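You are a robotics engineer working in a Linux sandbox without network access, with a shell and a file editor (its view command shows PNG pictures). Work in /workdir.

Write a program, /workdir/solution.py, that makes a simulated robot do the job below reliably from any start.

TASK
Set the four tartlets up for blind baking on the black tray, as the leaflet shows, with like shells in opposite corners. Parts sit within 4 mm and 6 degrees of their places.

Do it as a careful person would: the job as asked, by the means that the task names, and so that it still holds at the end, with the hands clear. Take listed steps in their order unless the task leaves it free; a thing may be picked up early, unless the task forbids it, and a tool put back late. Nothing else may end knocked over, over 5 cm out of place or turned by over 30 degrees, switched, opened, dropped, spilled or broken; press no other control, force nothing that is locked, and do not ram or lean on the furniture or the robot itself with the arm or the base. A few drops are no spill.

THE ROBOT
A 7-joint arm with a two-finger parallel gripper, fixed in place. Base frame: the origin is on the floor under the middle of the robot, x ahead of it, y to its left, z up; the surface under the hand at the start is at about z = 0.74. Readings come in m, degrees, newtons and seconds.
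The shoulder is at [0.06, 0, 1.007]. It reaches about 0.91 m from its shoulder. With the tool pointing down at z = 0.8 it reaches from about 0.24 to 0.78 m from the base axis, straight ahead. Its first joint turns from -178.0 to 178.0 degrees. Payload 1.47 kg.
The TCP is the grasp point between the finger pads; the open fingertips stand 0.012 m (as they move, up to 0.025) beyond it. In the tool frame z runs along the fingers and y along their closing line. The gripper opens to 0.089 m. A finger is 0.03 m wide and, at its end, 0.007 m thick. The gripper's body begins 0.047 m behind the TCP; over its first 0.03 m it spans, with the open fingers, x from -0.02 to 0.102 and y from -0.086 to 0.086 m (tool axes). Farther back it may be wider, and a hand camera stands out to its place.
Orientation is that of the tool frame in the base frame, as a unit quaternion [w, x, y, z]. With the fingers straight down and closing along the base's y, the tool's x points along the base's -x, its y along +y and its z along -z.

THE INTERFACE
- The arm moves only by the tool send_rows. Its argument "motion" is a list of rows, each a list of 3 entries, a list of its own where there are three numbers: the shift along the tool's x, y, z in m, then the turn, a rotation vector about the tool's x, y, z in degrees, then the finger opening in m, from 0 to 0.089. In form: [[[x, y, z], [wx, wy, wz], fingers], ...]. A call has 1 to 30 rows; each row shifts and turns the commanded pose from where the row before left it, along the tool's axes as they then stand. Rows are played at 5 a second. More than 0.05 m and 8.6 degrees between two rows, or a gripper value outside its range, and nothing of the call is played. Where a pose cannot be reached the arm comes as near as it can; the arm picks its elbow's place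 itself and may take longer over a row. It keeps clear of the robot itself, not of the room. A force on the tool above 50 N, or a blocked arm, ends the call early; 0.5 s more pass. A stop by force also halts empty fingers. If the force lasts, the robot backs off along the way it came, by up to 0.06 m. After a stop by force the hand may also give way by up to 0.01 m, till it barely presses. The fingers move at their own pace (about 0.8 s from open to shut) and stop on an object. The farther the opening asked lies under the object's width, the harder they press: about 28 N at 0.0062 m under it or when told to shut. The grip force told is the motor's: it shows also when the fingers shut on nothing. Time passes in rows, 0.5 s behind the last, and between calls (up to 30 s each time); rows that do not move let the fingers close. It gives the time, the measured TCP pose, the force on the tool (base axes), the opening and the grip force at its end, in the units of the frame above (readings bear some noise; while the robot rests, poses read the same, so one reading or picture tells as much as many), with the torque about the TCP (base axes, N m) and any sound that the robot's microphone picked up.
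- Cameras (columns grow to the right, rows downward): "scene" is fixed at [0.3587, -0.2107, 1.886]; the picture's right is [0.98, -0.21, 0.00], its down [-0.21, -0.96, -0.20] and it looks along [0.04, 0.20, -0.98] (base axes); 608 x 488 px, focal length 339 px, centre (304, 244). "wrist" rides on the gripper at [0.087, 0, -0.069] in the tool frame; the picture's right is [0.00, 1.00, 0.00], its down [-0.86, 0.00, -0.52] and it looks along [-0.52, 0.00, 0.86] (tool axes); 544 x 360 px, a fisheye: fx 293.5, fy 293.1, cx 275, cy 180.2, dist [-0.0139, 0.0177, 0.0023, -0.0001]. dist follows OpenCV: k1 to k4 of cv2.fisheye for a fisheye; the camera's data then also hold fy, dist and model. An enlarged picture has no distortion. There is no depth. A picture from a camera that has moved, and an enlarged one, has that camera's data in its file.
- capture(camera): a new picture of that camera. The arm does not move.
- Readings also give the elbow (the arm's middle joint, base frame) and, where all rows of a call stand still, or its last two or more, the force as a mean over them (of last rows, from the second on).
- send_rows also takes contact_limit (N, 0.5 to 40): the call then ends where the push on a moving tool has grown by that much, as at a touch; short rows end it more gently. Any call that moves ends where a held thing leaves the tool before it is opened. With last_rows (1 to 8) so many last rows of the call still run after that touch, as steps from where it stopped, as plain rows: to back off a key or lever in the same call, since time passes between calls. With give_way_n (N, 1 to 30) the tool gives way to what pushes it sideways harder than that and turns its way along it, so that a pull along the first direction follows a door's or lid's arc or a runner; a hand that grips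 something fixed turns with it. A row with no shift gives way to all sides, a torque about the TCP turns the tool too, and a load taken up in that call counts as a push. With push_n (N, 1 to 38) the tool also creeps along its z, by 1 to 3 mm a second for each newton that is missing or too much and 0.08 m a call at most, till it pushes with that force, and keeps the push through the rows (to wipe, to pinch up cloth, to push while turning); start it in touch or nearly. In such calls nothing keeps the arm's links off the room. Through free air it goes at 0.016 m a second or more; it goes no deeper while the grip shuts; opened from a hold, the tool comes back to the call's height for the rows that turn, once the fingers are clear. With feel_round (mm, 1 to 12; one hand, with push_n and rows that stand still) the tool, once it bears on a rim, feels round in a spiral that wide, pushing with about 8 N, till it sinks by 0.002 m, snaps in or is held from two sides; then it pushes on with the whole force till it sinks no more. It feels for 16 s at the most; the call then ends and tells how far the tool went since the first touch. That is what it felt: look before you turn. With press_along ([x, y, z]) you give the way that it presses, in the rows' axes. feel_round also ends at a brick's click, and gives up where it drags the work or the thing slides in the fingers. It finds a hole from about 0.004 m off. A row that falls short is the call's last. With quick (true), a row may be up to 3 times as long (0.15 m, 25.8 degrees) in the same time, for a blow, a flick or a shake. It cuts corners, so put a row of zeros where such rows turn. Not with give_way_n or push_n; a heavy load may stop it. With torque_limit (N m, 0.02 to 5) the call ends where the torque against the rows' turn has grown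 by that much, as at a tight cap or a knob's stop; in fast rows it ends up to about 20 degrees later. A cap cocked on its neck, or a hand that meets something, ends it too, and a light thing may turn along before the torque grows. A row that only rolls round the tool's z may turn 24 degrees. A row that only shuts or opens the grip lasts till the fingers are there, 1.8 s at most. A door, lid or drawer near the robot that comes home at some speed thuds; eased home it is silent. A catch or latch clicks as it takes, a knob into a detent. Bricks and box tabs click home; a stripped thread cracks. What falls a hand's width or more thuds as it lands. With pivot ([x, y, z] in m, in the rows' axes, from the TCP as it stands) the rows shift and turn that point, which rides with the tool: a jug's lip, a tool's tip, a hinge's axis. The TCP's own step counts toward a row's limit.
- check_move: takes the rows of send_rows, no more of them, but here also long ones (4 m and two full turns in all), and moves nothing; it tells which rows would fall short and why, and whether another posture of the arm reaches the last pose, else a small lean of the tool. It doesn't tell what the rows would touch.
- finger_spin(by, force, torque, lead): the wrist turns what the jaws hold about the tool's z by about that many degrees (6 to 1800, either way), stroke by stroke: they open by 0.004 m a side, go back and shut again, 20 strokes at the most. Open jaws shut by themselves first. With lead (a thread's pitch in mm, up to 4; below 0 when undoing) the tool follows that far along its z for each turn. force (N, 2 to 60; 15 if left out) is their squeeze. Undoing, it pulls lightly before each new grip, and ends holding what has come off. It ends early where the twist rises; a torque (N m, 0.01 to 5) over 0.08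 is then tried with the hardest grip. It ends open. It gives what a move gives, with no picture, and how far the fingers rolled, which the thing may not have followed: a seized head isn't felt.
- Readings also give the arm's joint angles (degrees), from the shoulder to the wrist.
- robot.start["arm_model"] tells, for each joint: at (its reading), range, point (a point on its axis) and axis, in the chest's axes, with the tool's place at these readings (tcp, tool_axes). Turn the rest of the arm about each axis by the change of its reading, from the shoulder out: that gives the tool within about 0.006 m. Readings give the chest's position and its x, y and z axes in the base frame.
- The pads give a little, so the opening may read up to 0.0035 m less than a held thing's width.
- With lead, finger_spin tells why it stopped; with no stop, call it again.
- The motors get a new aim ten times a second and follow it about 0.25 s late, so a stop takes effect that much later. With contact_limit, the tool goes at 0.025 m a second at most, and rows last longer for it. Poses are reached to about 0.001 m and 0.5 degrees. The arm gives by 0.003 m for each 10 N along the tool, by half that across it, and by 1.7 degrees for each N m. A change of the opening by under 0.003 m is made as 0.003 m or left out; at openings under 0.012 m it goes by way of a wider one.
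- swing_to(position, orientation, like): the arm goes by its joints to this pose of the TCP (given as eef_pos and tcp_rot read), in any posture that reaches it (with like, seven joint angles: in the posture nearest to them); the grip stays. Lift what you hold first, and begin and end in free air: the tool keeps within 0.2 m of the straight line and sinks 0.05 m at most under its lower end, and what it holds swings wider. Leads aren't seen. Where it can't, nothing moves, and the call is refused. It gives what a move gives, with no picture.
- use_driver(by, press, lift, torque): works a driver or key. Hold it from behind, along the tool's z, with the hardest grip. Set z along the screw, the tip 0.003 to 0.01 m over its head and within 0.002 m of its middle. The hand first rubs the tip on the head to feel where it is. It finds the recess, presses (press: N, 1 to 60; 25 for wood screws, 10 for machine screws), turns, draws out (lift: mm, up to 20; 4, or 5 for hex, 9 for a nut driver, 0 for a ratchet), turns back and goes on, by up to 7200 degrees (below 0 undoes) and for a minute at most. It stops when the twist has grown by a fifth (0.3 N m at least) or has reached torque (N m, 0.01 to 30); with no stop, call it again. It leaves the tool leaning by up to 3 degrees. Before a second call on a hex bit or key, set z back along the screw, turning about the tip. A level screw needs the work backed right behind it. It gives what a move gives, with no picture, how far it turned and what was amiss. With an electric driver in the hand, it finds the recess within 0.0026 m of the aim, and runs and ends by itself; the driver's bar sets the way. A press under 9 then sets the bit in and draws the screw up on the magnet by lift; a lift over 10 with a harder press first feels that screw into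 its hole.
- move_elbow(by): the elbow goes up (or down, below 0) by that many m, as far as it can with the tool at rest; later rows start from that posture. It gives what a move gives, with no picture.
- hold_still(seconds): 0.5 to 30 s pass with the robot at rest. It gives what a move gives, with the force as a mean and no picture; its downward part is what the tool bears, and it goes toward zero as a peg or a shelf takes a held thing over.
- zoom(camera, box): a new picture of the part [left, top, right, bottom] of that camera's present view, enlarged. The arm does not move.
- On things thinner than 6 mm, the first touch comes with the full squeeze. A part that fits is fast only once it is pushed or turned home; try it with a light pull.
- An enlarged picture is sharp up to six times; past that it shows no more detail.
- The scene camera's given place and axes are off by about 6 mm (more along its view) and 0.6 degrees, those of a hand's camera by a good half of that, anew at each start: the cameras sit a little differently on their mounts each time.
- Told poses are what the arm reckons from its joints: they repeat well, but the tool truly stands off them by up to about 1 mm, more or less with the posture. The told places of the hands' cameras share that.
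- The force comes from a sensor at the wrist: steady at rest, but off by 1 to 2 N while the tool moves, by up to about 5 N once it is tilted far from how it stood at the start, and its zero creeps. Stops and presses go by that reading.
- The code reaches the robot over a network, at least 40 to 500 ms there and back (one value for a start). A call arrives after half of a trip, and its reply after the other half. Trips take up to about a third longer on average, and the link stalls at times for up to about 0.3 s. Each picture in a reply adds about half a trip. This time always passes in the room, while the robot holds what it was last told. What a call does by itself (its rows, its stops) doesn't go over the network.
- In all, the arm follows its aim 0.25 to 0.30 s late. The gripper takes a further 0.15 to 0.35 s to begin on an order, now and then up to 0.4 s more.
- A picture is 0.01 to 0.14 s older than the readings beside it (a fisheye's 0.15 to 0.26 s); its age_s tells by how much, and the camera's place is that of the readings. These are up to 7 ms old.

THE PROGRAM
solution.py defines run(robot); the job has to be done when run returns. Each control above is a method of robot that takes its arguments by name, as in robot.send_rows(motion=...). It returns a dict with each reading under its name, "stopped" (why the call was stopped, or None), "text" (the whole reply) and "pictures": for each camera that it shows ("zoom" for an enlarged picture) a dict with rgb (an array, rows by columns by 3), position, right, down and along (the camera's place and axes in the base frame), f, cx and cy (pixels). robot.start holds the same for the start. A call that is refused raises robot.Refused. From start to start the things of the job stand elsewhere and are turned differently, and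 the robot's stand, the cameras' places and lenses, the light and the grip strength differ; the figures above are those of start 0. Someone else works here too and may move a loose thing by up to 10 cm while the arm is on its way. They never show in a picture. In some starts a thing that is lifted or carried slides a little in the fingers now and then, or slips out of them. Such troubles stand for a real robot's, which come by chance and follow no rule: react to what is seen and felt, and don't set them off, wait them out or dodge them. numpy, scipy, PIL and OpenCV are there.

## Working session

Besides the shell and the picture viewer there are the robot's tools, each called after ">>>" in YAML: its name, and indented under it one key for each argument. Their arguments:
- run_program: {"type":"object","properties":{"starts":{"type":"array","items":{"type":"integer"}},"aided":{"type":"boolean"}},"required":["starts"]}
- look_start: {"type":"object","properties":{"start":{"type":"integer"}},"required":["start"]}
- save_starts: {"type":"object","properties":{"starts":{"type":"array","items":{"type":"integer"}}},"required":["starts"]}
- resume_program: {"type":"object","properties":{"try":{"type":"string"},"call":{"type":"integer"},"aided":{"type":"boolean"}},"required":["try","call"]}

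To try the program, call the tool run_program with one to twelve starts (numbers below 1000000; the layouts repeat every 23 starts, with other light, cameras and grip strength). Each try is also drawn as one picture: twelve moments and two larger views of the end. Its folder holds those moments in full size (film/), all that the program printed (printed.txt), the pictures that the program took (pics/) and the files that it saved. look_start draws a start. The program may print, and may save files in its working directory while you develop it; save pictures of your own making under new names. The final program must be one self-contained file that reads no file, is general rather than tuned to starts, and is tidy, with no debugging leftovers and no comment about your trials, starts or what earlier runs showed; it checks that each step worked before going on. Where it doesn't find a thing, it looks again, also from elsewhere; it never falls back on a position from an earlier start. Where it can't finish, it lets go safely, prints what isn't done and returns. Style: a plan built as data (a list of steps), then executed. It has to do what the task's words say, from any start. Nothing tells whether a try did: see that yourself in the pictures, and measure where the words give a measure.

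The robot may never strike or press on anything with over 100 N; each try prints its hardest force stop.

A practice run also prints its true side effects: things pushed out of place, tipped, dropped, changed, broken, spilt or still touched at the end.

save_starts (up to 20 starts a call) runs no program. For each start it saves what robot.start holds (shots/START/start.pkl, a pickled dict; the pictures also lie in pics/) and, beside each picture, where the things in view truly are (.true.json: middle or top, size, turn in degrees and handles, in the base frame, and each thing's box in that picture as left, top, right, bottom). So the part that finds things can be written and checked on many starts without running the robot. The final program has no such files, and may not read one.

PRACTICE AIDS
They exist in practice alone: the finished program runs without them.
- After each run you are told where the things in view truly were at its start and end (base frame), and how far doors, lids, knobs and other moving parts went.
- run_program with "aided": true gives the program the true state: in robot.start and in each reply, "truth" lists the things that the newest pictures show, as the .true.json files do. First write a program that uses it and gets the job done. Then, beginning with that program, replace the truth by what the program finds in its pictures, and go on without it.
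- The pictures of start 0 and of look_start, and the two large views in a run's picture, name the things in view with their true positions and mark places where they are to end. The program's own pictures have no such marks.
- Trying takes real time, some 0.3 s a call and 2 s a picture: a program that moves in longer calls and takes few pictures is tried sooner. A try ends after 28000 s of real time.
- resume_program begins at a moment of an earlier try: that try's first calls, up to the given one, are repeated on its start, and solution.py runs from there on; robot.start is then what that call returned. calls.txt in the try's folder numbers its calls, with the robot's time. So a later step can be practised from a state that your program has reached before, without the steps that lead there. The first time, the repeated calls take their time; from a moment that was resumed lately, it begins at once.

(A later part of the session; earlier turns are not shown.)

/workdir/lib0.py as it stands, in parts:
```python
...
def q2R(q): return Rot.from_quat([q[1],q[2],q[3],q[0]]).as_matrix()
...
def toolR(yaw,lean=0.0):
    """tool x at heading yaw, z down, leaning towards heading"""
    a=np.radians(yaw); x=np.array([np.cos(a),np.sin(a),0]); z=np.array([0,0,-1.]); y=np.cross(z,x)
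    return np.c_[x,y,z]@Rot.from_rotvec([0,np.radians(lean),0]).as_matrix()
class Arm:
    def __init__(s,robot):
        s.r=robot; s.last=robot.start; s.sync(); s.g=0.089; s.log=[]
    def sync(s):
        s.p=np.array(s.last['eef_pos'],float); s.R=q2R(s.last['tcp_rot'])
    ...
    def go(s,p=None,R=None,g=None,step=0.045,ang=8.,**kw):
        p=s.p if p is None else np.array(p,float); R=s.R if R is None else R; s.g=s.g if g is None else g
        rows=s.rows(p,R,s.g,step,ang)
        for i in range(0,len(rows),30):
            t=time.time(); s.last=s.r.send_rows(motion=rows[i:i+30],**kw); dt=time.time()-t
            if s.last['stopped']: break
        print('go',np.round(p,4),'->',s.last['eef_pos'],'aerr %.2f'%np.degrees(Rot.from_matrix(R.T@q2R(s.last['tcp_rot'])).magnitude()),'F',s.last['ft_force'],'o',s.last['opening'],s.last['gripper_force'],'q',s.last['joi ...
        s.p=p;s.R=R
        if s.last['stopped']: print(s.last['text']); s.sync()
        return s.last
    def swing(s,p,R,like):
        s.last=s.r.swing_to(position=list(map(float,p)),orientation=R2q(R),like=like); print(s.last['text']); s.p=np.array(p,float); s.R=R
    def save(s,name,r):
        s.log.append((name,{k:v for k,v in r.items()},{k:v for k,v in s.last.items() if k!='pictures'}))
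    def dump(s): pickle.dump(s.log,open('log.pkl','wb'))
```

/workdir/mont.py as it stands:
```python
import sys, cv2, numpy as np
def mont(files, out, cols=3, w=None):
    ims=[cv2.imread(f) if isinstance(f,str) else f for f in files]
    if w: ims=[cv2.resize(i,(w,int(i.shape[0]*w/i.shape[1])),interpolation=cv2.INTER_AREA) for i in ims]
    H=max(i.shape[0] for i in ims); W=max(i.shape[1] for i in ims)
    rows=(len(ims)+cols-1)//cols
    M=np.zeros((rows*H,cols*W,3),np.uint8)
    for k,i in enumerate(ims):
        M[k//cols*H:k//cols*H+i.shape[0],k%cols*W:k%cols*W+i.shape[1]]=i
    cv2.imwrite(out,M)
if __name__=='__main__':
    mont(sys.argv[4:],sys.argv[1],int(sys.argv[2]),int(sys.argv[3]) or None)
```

View /workdir/tmp/a.png

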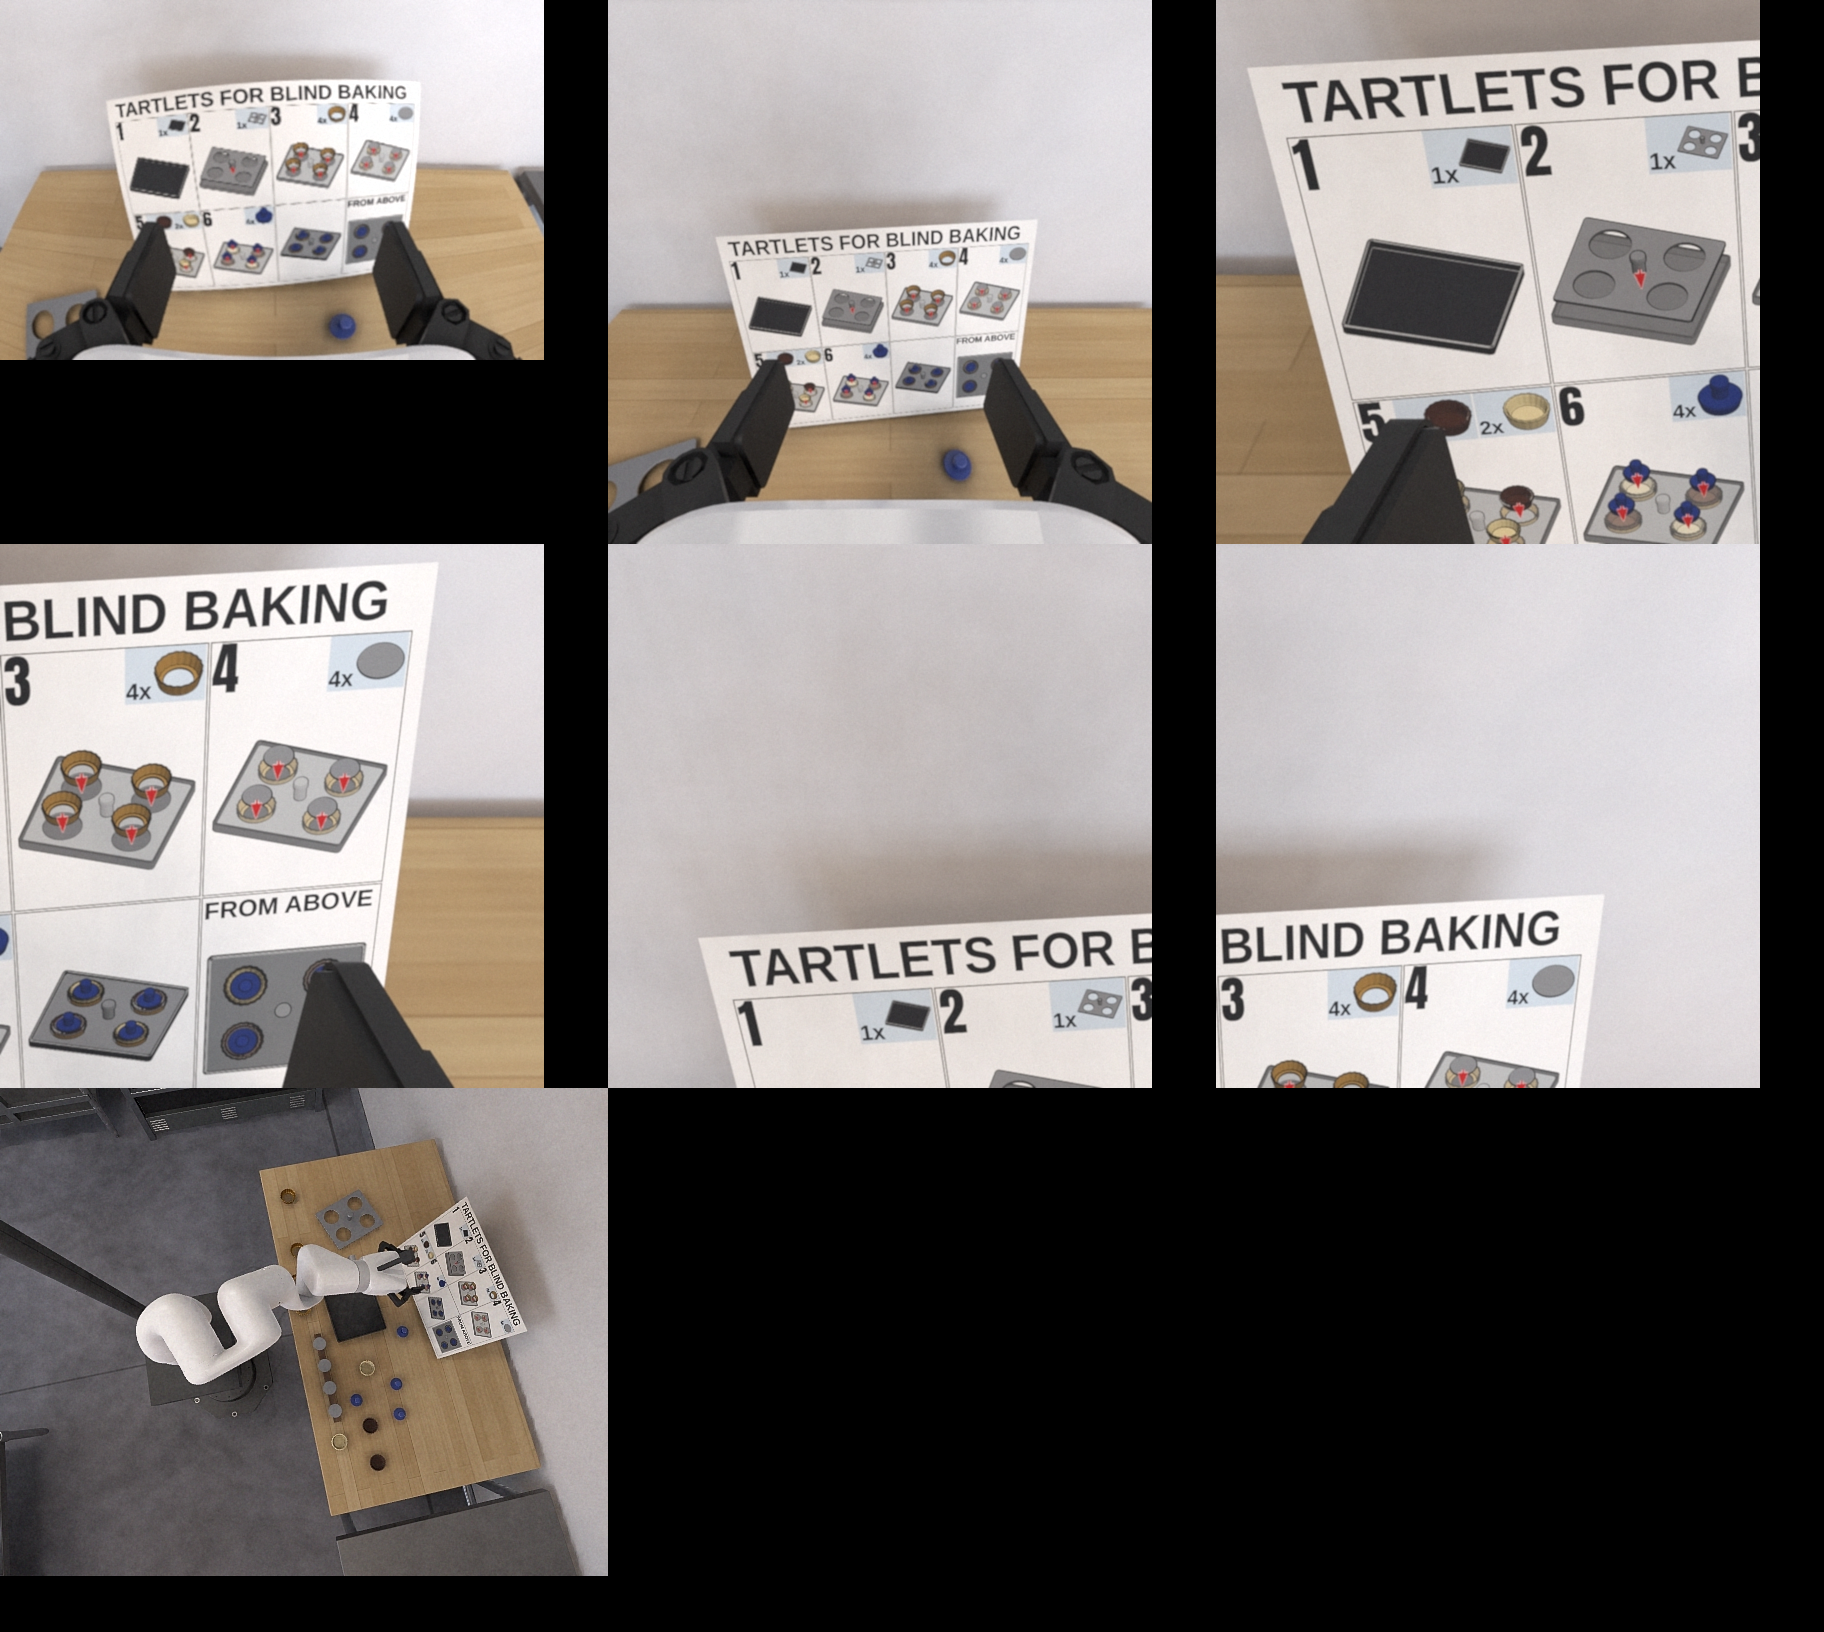

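```bash
cd /workdir; cat >> lib0.py <<'EOF'
CAMP=np.array([0.087,0,-0.069]); CAMA=np.array([-0.5178,0,0.8555])
def view_pose(target,yaw,lean,dist,up=0.):
    R=toolR(yaw,lean); d=Rot.from_rotvec([0,np.radians(up),0]).apply(CAMA)
    return np.array(target)-R@(CAMP+d*dist),R
def zoom_at(a,target,half):
    c=a.p+a.R@CAMP; v=a.R.T@(np.array(target)-c)
    x=v[1]; y=v@np.array([-0.8555,0,-0.5178]); z=v@CAMA
    th=np.arctan2(np.hypot(x,y),z); k=293.5*th/max(np.hypot(x,y),1e-9)
    u,w=275+k*x,180+k*y; h=max(293.5*half/np.linalg.norm(v),45)
    box=[int(max(u-h,0)),int(max(w-h,0)),int(min(u+h,544)),int(min(w+h,360))]
    return a.r.zoom(camera='wrist',box=box)
EOF
cat lib0.py > solution.py; cat >> solution.py <<'EOF'
def run(robot):
    a=Arm(robot)
    a.swing([0.5,0.0,1.0],toolR(0),[0,0,0,100,0,90,0])
    things=[('tin',[0.427,0.19,0.749],.04),('disc',[0.457,-0.119,0.755],.04),('plain',[0.594,-0.157,0.749],.04),('weight',[0.535,-0.252,0.757],.04),('cocoa',[0.559,-0.34,0.749],.04)]
    for n,t,h in things:
        for lean,dist in ((25,0.17),(0,0.17),(-25,0.18)):
            p,R=view_pose(t,0,lean,dist,-8)
            a.go(p,R); a.go()
            a.save(n,zoom_at(a,t,h))
    a.go(a.p+[0,0,.1])
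    for n,t in (('tray',[0.599,0.057,0.749]),('frame',[0.664,0.392,0.75])):
        for yaw,lean,dist in ((0,25,0.28),(90,0,0.28),(-90,-10,0.25)):
            p,R=view_pose(t,yaw,lean,dist,-8)
            a.go(R=toolR(0,0)); a.go(p,R); a.go()
            a.save(n,zoom_at(a,t,.13))
    a.dump()
EOF
```

```text
(no output)
```

>>> run_program:
  starts: [0]

```text
start 0: the program ran to its end; ended at 92 s after 71 calls; force stops 0; side effects: none; picture: runs/004_start0/film.png
truly, at the start (base frame, m): baking tray middle [0.599, 0.057, 0.749], turned -86.0 degrees; tin frame middle [0.664, 0.392, 0.76], turned -160.0 degrees; fluted tin middle [0.427, 0.19, 0.749], turned -101.0 degrees; fluted tin middle [0.452, 0.306, 0.749], turned -19.0 degrees; fluted tin middle [0.46, 0.526, 0.749], turned -111.0 degrees; fluted tin middle [0.427, 0.093, 0.749], turned -97.0 degrees; loose bottom middle [0.456, -0.043, 0.755], turned -89.0 degrees; loose bottom middle [0.457, -0.119, 0.755], turned -89.0 degrees; loose bottom middle [0.457, -0.195, 0.755], turned -89.0 degrees; loose bottom middle [0.458, -0.271, 0.755], turned -89.0 degrees; plain tartlet shell middle [0.594, -0.157, 0.749], turned -87.0 degrees; cocoa tartlet shell middle [0.559, -0.34, 0.749], turned -88.0 degrees; cocoa tartlet shell middle [0.555, -0.456, 0.749], turned -133.0 degrees; plain tartlet shell middle [0.45, -0.369, 0.749], turned 80.0 degrees; pie weight middle [0.746, -0.06, 0.757], turned -103.0 degrees; pie weight middle [0.535, -0.252, 0.757], turned -86.0 degrees
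truly, at the end (base frame, m): baking tray middle [0.599, 0.057, 0.749], turned -86.0 degrees; tin frame middle [0.664, 0.392, 0.76], turned -160.0 degrees; fluted tin middle [0.427, 0.19, 0.749], turned -101.0 degrees; fluted tin middle [0.452, 0.306, 0.749], turned -19.0 degrees; fluted tin middle [0.46, 0.526, 0.749], turned -111.0 degrees; fluted tin middle [0.427, 0.093, 0.749], turned -97.0 degrees; loose bottom middle [0.456, -0.043, 0.755], turned -89.0 degrees; loose bottom middle [0.457, -0.119, 0.755], turned -89.0 degrees; loose bottom middle [0.457, -0.195, 0.755], turned -89.0 degrees; loose bottom middle [0.458, -0.271, 0.755], turned -89.0 degrees; plain tartlet shell middle [0.594, -0.157, 0.749], turned -87.0 degrees; cocoa tartlet shell middle [0.559, -0.34, 0.749], turned -88.0 degrees; cocoa tartlet shell middle [0.555, -0.456, 0.749], turned -133.0 degrees; plain tartlet shell middle [0.45, -0.369, 0.749], turned 80.0 degrees; pie weight middle [0.746, -0.06, 0.757], turned -103.0 degrees; pie weight middle [0.535, -0.252, 0.757], turned -86.0 degrees
, 10.7, 3.4, 134.4, -23.3, 6.0, 26.1] None t 58.5 0.3 []
go [0.6179 0.057  0.9212] -> [0.606, 0.0576, 0.8681] aerr 4.47 F [0.4, 0.4, -0.3] o 0.0888 0.1 q [-5.2, 18.6, 12.3, 111.7, -6.3, 45.7, 10.4] None t 60.3 0.4 []
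go [0.599  0.1469 0.897 ] -> [0.5882, 0.147, 0.842] aerr 4.55 F [0.1, -0.2, -0.1] o 0.0888 0.0 q [-11.3, 23.6, 29.4, 112.4, -18.7, 44.0, -61.2] None t 63.4 0.8 []
go [0.599  0.1469 0.897 ] -> [0.5883, 0.1469, 0.8421] aerr 4.56 F [0.2, -0.1, -0.1] o 0.0888 0.0 q [-11.3, 23.6, 29.4, 112.3, -18.6, 44.1, -61.1] None t 64.3 0.4 []
go [0.599  0.1469 0.897 ] -> [0.5882, 0.1471, 0.842] aerr 4.36 F [-0.2, 0.1, -0.3] o 0.0888 0.0 q [3.0, 21.3, 13.8, 112.7, -9.4, 42.7, 22.4] None t 67.7 0.8 []
go [ 0.599  -0.0345  0.8596] -> [0.5911, -0.0346, 0.8055] aerr 4.71 F [0.0, 0.1, 0.0] o 0.0888 0.1 q [-6.4, 22.7, -0.2, 116.9, 17.3, 38.2, 69.6] None t 70.8 0.7 []
go [ 0.599  -0.0345  0.8596] -> [0.5912, -0.0353, 0.8052] aerr 4.73 F [0.1, -0.1, -0.1] o 0.0888 0.2 q [-6.5, 22.8, -0.3, 116.8, 17.2, 38.1, 69.5] None t 71.9 0.4 []
go [ 0.599  -0.0345  0.8596] -> [0.5908, -0.0346, 0.8059] aerr 4.60 F [-0.5, 0.3, -0.4] o 0.0888 0.1 q [-14.2, 22.2, 10.7, 118.3, -6.7, 35.4, 0.7] None t 75.2 0.8 []
go [0.6829 0.392  0.9222] -> [0.6693, 0.3931, 0.874] aerr 4.66 F [-0.4, 0.3, -0.2] o 0.0888 0.0 q [35.5, 40.9, 0.8, 82.8, -31.0, 35.7, 58.1] None t 78.1 0.7 []
go [0.6829 0.392  0.9222] -> [0.6697, 0.3924, 0.8739] aerr 4.66 F [-0.2, 0.1, -0.4] o 0.0888 0.0 q [35.4, 40.8, 0.8, 82.9, -31.0, 35.6, 58.1] None t 79.0 0.3 []
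go [0.6829 0.392  0.9222] -> [0.6701, 0.3921, 0.8734] aerr 4.48 F [-0.2, -0.1, 0.0] o 0.0888 0.0 q [29.4, 61.7, 11.4, 39.2, -12.9, 76.1, 37.0] None t 81.6 0.5 []
go [0.664  0.4819 0.898 ] -> [0.6634, 0.4142, 0.8673] aerr 67.51 F [0.0, -0.3, -0.1] o 0.0888 0.0 q [33.0, 71.5, 12.3, 22.0, -14.6, 83.5, 15.2] None t 83.0 0.5 []
go [0.664  0.4819 0.898 ] -> [0.6636, 0.4142, 0.8671] aerr 67.62 F [0.0, 0.3, -0.1] o 0.0888 0.1 q [33.0, 71.7, 12.4, 21.7, -14.6, 83.6, 15.3] None t 84.0 0.2 []
go [0.664  0.4819 0.898 ] -> [0.6637, 0.4141, 0.8674] aerr 67.61 F [0.0, -0.4, 0.0] o 0.0888 0.1 q [35.0, 68.5, 1.6, 27.2, -4.4, 80.7, 103.6] None t 87.3 0.7 []
go [0.664  0.3005 0.8606] -> [0.4992, 0.3449, 0.8173] aerr 67.50 F [-0.1, 0.0, -0.3] o 0.0888 0.1 q [85.9, 31.4, -47.6, 118.6, 32.6, 30.0, 175.4] None t 90.5 0.7 []
go [0.664  0.3005 0.8606] -> [0.4994, 0.3447, 0.8172] aerr 67.53 F [-0.3, -0.2, 0.0] o 0.0888 0.1 q [86.0, 31.5, -47.8, 118.5, 32.4, 30.2, 175.6] None t 91.4 0.3 []
```

```bash
cd /workdir; grep '^go' runs/004_start0/printed.txt | awk 'NR%2==1' | head -16 | cut -c1-220; python3 mont.py tmp/a.png 3 0 $(ls runs/004_start0/pics/*zoom.png | head -9)
```

```text
go [0.419  0.19   0.8145] -> [0.4188, 0.1901, 0.8141] aerr 0.29 F [0.1, 0.2, -0.5] o 0.0888 0.0 q [-14.5, -2.1, 39.1, 153.9, -60.7, 10.0, 83.5] None t 6.3 0.5 []
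go [0.4474 0.19   0.8118] -> [0.4474, 0.1896, 0.8116] aerr 0.34 F [0.3, -0.3, -0.2] o 0.0888 0.1 q [-16.5, 10.4, 42.1, 136.3, -11.3, 36.4, 34.3] None t 8.9 0.4 []
go [0.481  0.19   0.8016] -> [0.481, 0.1902, 0.8017] aerr 0.24 F [-0.4, 0.0, 0.4] o 0.0888 0.0 q [-11.4, 35.1, 36.9, 104.3, -10.8, 70.6, 30.0] None t 11.7 0.3 []
go [ 0.449  -0.119   0.8205] -> [0.4485, -0.12, 0.8215] aerr 0.32 F [0.2, -0.2, 0.0] o 0.0888 0.0 q [-27.2, -2.9, 16.7, 155.1, 62.7, 6.0, -71.8] None t 15.1 0.5 []
go [ 0.4774 -0.119   0.8178] -> [0.4777, -0.1196, 0.8181] aerr 0.26 F [0.6, -0.3, -0.1] o 0.0888 0.1 q [-33.1, 7.8, 17.1, 135.3, -3.8, 37.5, -13.2] None t 18.0 0.4 []
go [ 0.511  -0.119   0.8076] -> [0.5109, -0.1193, 0.8081] aerr 0.23 F [0.1, -0.4, -0.1] o 0.0888 0.1 q [-24.8, 30.9, 14.7, 101.6, -12.7, 73.7, -4.2] None t 20.6 0.4 []
go [ 0.586  -0.157   0.8145] -> [0.586, -0.1571, 0.8155] aerr 0.17 F [-0.1, -0.1, 0.0] o 0.0888 0.0 q [-44.2, 20.4, 25.9, 131.7, 0.5, 6.3, -22.1] None t 23.9 0.5 []
go [ 0.6144 -0.157   0.8118] -> [0.6147, -0.1574, 0.8117] aerr 0.16 F [-0.4, -0.3, -0.1] o 0.0888 0.1 q [-28.0, 31.6, 14.0, 101.3, -9.8, 48.3, -9.4] None t 26.6 0.3 []
go [ 0.648  -0.157   0.8016] -> [0.6489, -0.1576, 0.8033] aerr 0.26 F [0.2, -0.4, -0.2] o 0.0888 0.2 q [-15.8, 67.4, 9.0, 37.7, -13.0, 99.8, -9.7] None t 30.1 0.5 []
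go [ 0.527  -0.252   0.8225] -> [0.5269, -0.2513, 0.8222] aerr 0.29 F [0.0, 0.1, -0.4] o 0.0888 0.0 q [-61.4, 17.6, 32.0, 133.1, 19.4, 11.3, -50.9] None t 34.2 0.5 []
go [ 0.5554 -0.252   0.8198] -> [0.5553, -0.2526, 0.8202] aerr 0.11 F [-0.2, -0.6, 0.1] o 0.0888 0.0 q [-37.9, 27.1, 12.1, 106.6, -7.6, 47.2, -22.0] None t 36.9 0.4 []
go [ 0.589  -0.252   0.8096] -> [0.5895, -0.2525, 0.81] aerr 0.24 F [-0.3, -0.2, 0.3] o 0.0888 0.1 q [-25.6, 54.6, 7.1, 60.0, -14.4, 89.6, -17.0] None t 39.8 0.4 []
go [ 0.551  -0.34    0.8145] -> [0.5511, -0.3408, 0.8151] aerr 0.24 F [0.0, -0.4, -0.4] o 0.0888 0.0 q [-64.4, 29.3, 28.4, 117.0, 9.2, 17.7, -50.1] None t 43.4 0.6 []
go [ 0.5794 -0.34    0.8118] -> [0.5792, -0.3403, 0.8112] aerr 0.43 F [0.1, 0.2, -0.1] o 0.0888 0.2 q [-41.8, 39.6, 11.0, 87.7, -8.5, 53.9, -28.2] None t 46.2 0.4 []
go [ 0.613  -0.34    0.8016] -> [0.6063, -0.3398, 0.8028] aerr 4.28 F [-0.2, -0.1, -0.1] o 0.0888 0.1 q [-27.9, 73.4, -0.7, 26.5, -9.0, 98.3, -27.8] None t 49.1 0.5 []
go [ 0.613  -0.34    0.9016] -> [0.6019, -0.3395, 0.8482] aerr 4.39 F [0.0, 0.0, 0.2] o 0.0888 0.1 q [-27.5, 70.9, -2.6, 23.8, -7.6, 103.3, -29.5] None t 52.3 0.5 []
```

View /workdir/tmp/a.png

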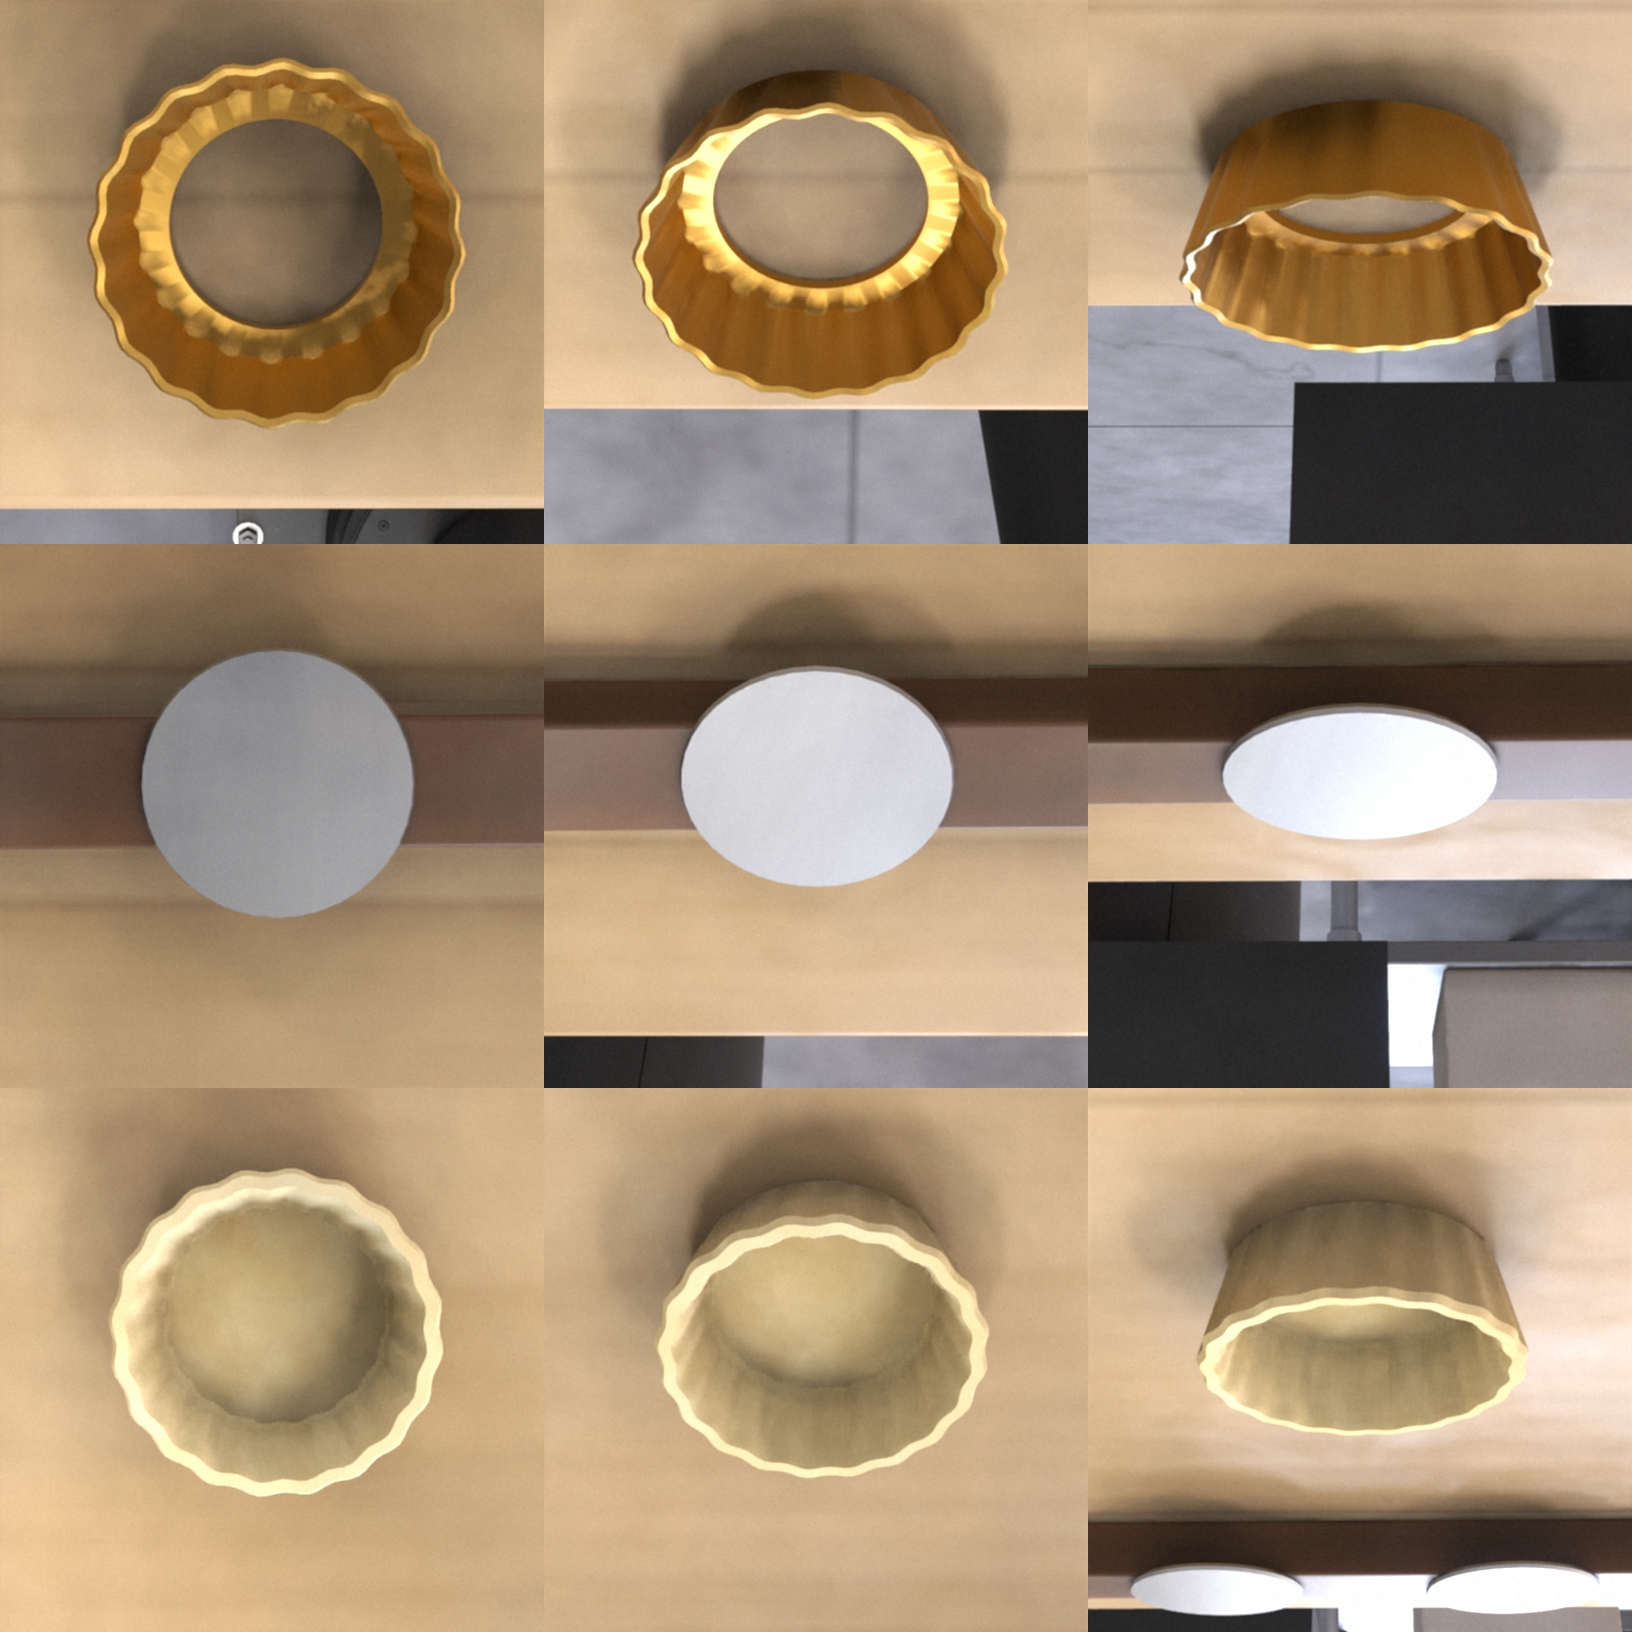

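```bash
cd /workdir; python3 mont.py tmp/a.png 4 400 $(ls runs/004_start0/pics/*zoom.png | tail -n +10)
```

```text
(no output)
```

View /workdir/tmp/a.png

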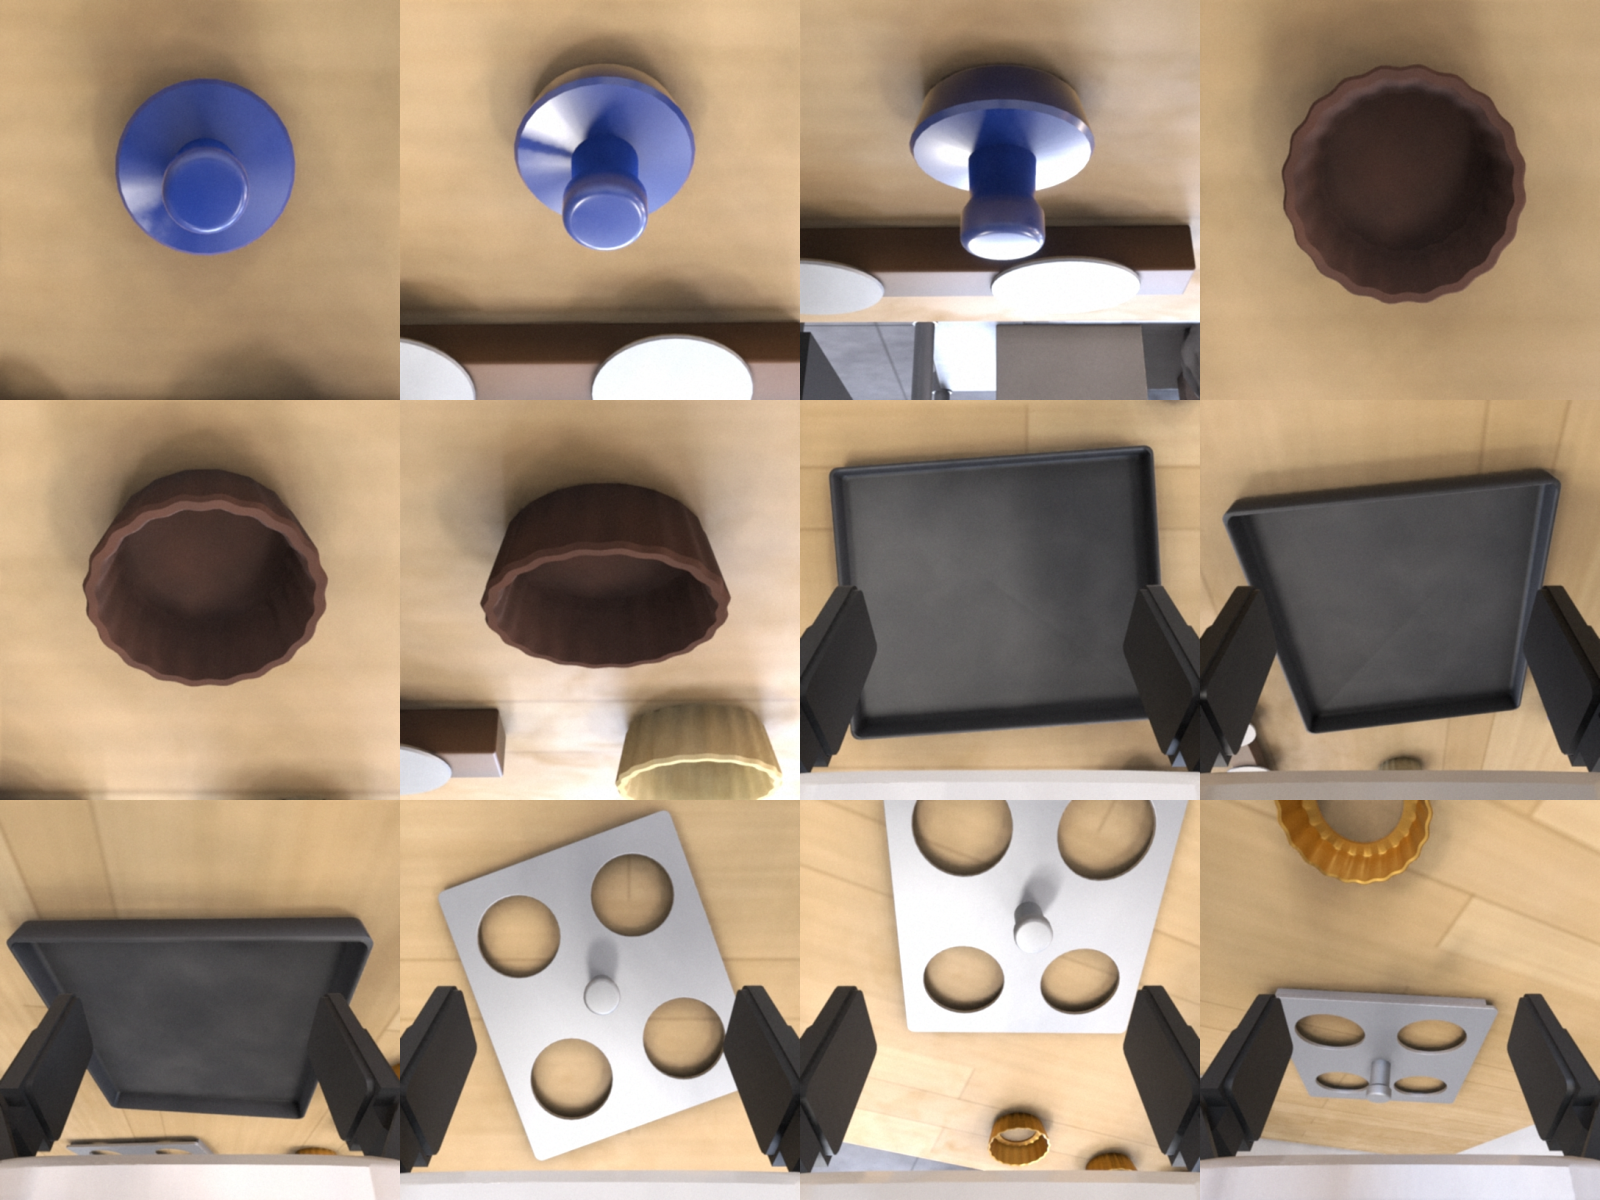

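```bash
cd /workdir; python3 - <<'EOF'
s=open('lib0.py').read()
s=s.replace("""        if s.last['stopped']: print(s.last['text']); s.sync()""","""        if s.last['stopped'] or np.linalg.norm(np.array(s.last['eef_pos'])-p)>0.003: print(s.last['text']); s.sync()""")
s=s.replace("""        print('go',""","""        if s.verbose: print('go',""").replace("s.log=[]","s.log=[]; s.verbose=True")
open('lib0.py','w').write(s)
EOF
cat lib0.py > solution.py; cat >> solution.py <<'EOF'
def run(robot):
    a=Arm(robot); a.verbose=False
    a.swing([0.40,0.30,0.95],toolR(40),[40,0,0,100,0,90,0])
    def err(tag): print(tag, np.round((np.array(a.last['eef_pos'])-a.p)*1000,1), np.round(np.degrees(Rot.from_matrix(a.R.T@q2R(a.last['tcp_rot'])).as_rotvec()),2), a.last['time_s'])
    for k in range(3): a.go(); err('zero')
    for k in range(2): a.last=robot.hold_still(seconds=1); err('hold')
    a.go(a.p+[0.1,0,0]); err('x100')
    for k in range(3): a.go(); err('zero')
    for k in range(4): a.go(a.p+[0.0005,0,0]); err('x.5')
    for k in range(4): a.go(a.p+[0,0,-0.01]); err('z-10')
    for k in range(2): a.last=robot.hold_still(seconds=1); err('hold')
    for k in range(3): a.go(a.p+[0,0.02,0],step=0.005); err('y20slow')
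    for n,t in (('tray',[0.43,0.33,0.749]),('frame',[0.25,0.55,0.75])):
        h=np.degrees(np.arctan2(t[1],t[0]-.06))
        for yaw,lean,dist in ((-120,0,0.30),(-60,0,0.26),(0,0,0.30),(60,0,0.26),(120,0,0.30),(90,-25,0.26),(0,10,0.26)):
            p,R=view_pose(t,h+yaw,lean,dist,-8)
            if abs(yaw)==120 or yaw==0: a.go(a.p+[0,0,.02],R=toolR(h,0))
            a.go(p,R); a.go(); err(n)
            a.save(n,zoom_at(a,t,.135))
        a.go(a.p+[0,0,.05],R=toolR(h,0))
    a.dump()
EOF
```

```text
(no output)
```

>>> run_program:
  starts: [2]

```text
start 2: the program ran to its end; ended at 94 s after 75 calls; force stops 0; side effects: none; picture: runs/005_start2/film.png
truly, at the start (base frame, m): baking tray middle [0.426, 0.327, 0.749], turned 133.0 degrees; tin frame middle [0.246, 0.549, 0.76], turned -23.0 degrees; fluted tin middle [0.08, 0.464, 0.749], turned -43.0 degrees; fluted tin middle [0.142, 0.388, 0.749], turned 40.0 degrees; fluted tin middle [0.019, 0.613, 0.749], turned -95.0 degrees; fluted tin middle [0.247, 0.295, 0.749], turned -58.0 degrees; loose bottom middle [0.453, 0.117, 0.755], turned -52.0 degrees; loose bottom middle [0.499, 0.057, 0.755], turned -52.0 degrees; loose bottom middle [0.546, -0.003, 0.755], turned -52.0 degrees; loose bottom middle [0.592, -0.063, 0.755], turned -52.0 degrees; plain tartlet shell middle [0.352, 0.192, 0.749], turned -24.0 degrees; cocoa tartlet shell middle [0.815, 0.062, 0.749], turned 82.0 degrees; cocoa tartlet shell middle [0.611, 0.066, 0.749], turned -145.0 degrees; plain tartlet shell middle [0.57, 0.195, 0.749], turned 167.0 degrees; pie weight middle [0.647, 0.282, 0.757], turned -5.0 degrees; pie weight middle [0.704, 0.222, 0.757], turned 122.0 degrees
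truly, at the end (base frame, m): baking tray middle [0.426, 0.327, 0.749], turned 133.0 degrees; tin frame middle [0.246, 0.549, 0.76], turned -23.0 degrees; fluted tin middle [0.08, 0.464, 0.749], turned -43.0 degrees; fluted tin middle [0.142, 0.388, 0.749], turned 40.0 degrees; fluted tin middle [0.019, 0.613, 0.749], turned -95.0 degrees; fluted tin middle [0.247, 0.295, 0.749], turned -58.0 degrees; loose bottom middle [0.453, 0.117, 0.755], turned -52.0 degrees; loose bottom middle [0.499, 0.057, 0.755], turned -52.0 degrees; loose bottom middle [0.546, -0.003, 0.755], turned -52.0 degrees; loose bottom middle [0.592, -0.063, 0.755], turned -52.0 degrees; plain tartlet shell middle [0.352, 0.192, 0.749], turned -24.0 degrees; cocoa tartlet shell middle [0.815, 0.062, 0.749], turned 82.0 degrees; cocoa tartlet shell middle [0.611, 0.066, 0.749], turned -145.0 degrees; plain tartlet shell middle [0.57, 0.195, 0.749], turned 167.0 degrees; pie weight middle [0.647, 0.282, 0.757], turned -5.0 degrees; pie weight middle [0.704, 0.222, 0.757], turned 122.0 degrees
time_s: 3.5
eef_pos: [0.4005, 0.2996, 0.9499]
tcp_rot: [0.001, 0.939, 0.343, 0.0]
ft_force: [-0.1, 0.1, 0.1]
wrist_torque: [-0.01, -0.02, -0.01]
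opening: 0.0889
gripper_force: 0.0
joint angles: [37.3, -1.9, 4.0, 122.0, 0.1, 60.0, 1.2]
elbow: [0.0922, 0.029, 1.3019]
chest position: [0.0003, -0.0, 1.0072]
chest axes: [[1.0, 0.0, 0.0], [0.0, 1.0, 0.0], [0.0, 0.0, 1.0]]
zero [ 0.5 -0.2  0.1] [-0.11 -0.04 -0.24] 4.3
zero [ 0.5 -0.2  0.1] [-0.11 -0.04 -0.24] 5.1
zero [ 0.5 -0.2  0.1] [-0.11 -0.04 -0.24] 5.9
hold [ 0.5 -0.2  0.1] [-0.11 -0.04 -0.24] 7.5
hold [ 0.5 -0.2  0.1] [-0.11 -0.04 -0.24] 9.0
x100 [0.2 0.2 0.4] [-0.03 -0.25 -0.35] 10.2
zero [-0.1 -0.2 -0.1] [-0.11 -0.04 -0.24] 11.1
zero [-0.1 -0.2 -0.1] [-0.11 -0.04 -0.24] 11.8
zero [-0.1 -0.2 -0.1] [-0.11 -0.04 -0.24] 12.7
x.5 [-0.6 -0.2 -0.1] [-0.11 -0.04 -0.24] 13.5
x.5 [-0.2 -0.4  0.1] [-0.11 -0.04 -0.24] 14.3
x.5 [-0.5  0.5  0. ] [-0.11 -0.04 -0.24] 15.1
x.5 [ 0.1  0.2 -0.1] [-0.11 -0.04 -0.24] 15.9
z-10 [-0.2 -0.1 -0.2] [-0.11 -0.04 -0.24] 16.7
z-10 [-0.1 -0.1  0.6] [-0.11 -0.04 -0.24] 17.5
z-10 [-0.1  0.  -0.1] [-0.11 -0.04 -0.24] 18.4
z-10 [-0.3 -0.1 -0.1] [-0.11 -0.04 -0.24] 19.2
hold [-0.2 -0.1  0.1] [-0.11 -0.04 -0.24] 20.8
hold [-0.2 -0.1  0.1] [-0.11 -0.04 -0.24] 22.4
y20slow [-0.7  0.2 -0.2] [-0.11 -0.04 -0.24] 24.0
y20slow [ 0.   0.9 -0.7] [-0.11 -0.04 -0.24] 25.6
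y20slow [-0.5  1.4  0.2] [-0.07 -0.15 -0.24] 27.2
tray [-0.6  0.9  0.1] [0.   0.   0.12] 32.6
tray [-0.3  1.  -0.6] [-0.11  0.02  0.03] 35.7
tray [-0.2  0.8  0.1] [-0.19  0.17  0.04] 40.0
tray [-0.1  0.8 -0.4] [ 0.16  0.02 -0.04] 43.1
tray [ 0.4  1.  -0.1] [-0.11  0.02  0.15] 50.0
tray [ 0.2  0.8 -0.3] [-0.11 -0.01 -0.15] 52.7
tray [-0.1  1.  -0.2] [ 0.03 -0.04 -0.16] 58.0
frame [-0.6  1.3 -0.5] [-0.06  0.15 -0.13] 65.3
frame [-0.2  1.2 -0.4] [-0.08 -0.35  0.03] 68.4
frame [-0.3  0.4 -0.8] [ 0.    0.   -0.09] 72.9
frame [-0.1  1.1 -0.6] [ 0.01 -0.26 -0.03] 76.0
frame [-0.4  0.9 -0.6] [ 0.25 -0.21  0.27] 83.0
frame [-0.6  0.4 -0.7] [-0.24 -0.27  0.11] 85.6
frame [-1.2  1.1 -0.8] [-0.3  -0.08 -0.13] 92.5
```

```bash
cd /workdir; F=($(ls runs/005_start2/pics/*zoom.png)); python3 mont.py tmp/a.png 3 0 ${F[2]} ${F[3]} ${F[5]} ${F[9]} ${F[10]} ${F[12]}
```

```text
(no output)
```

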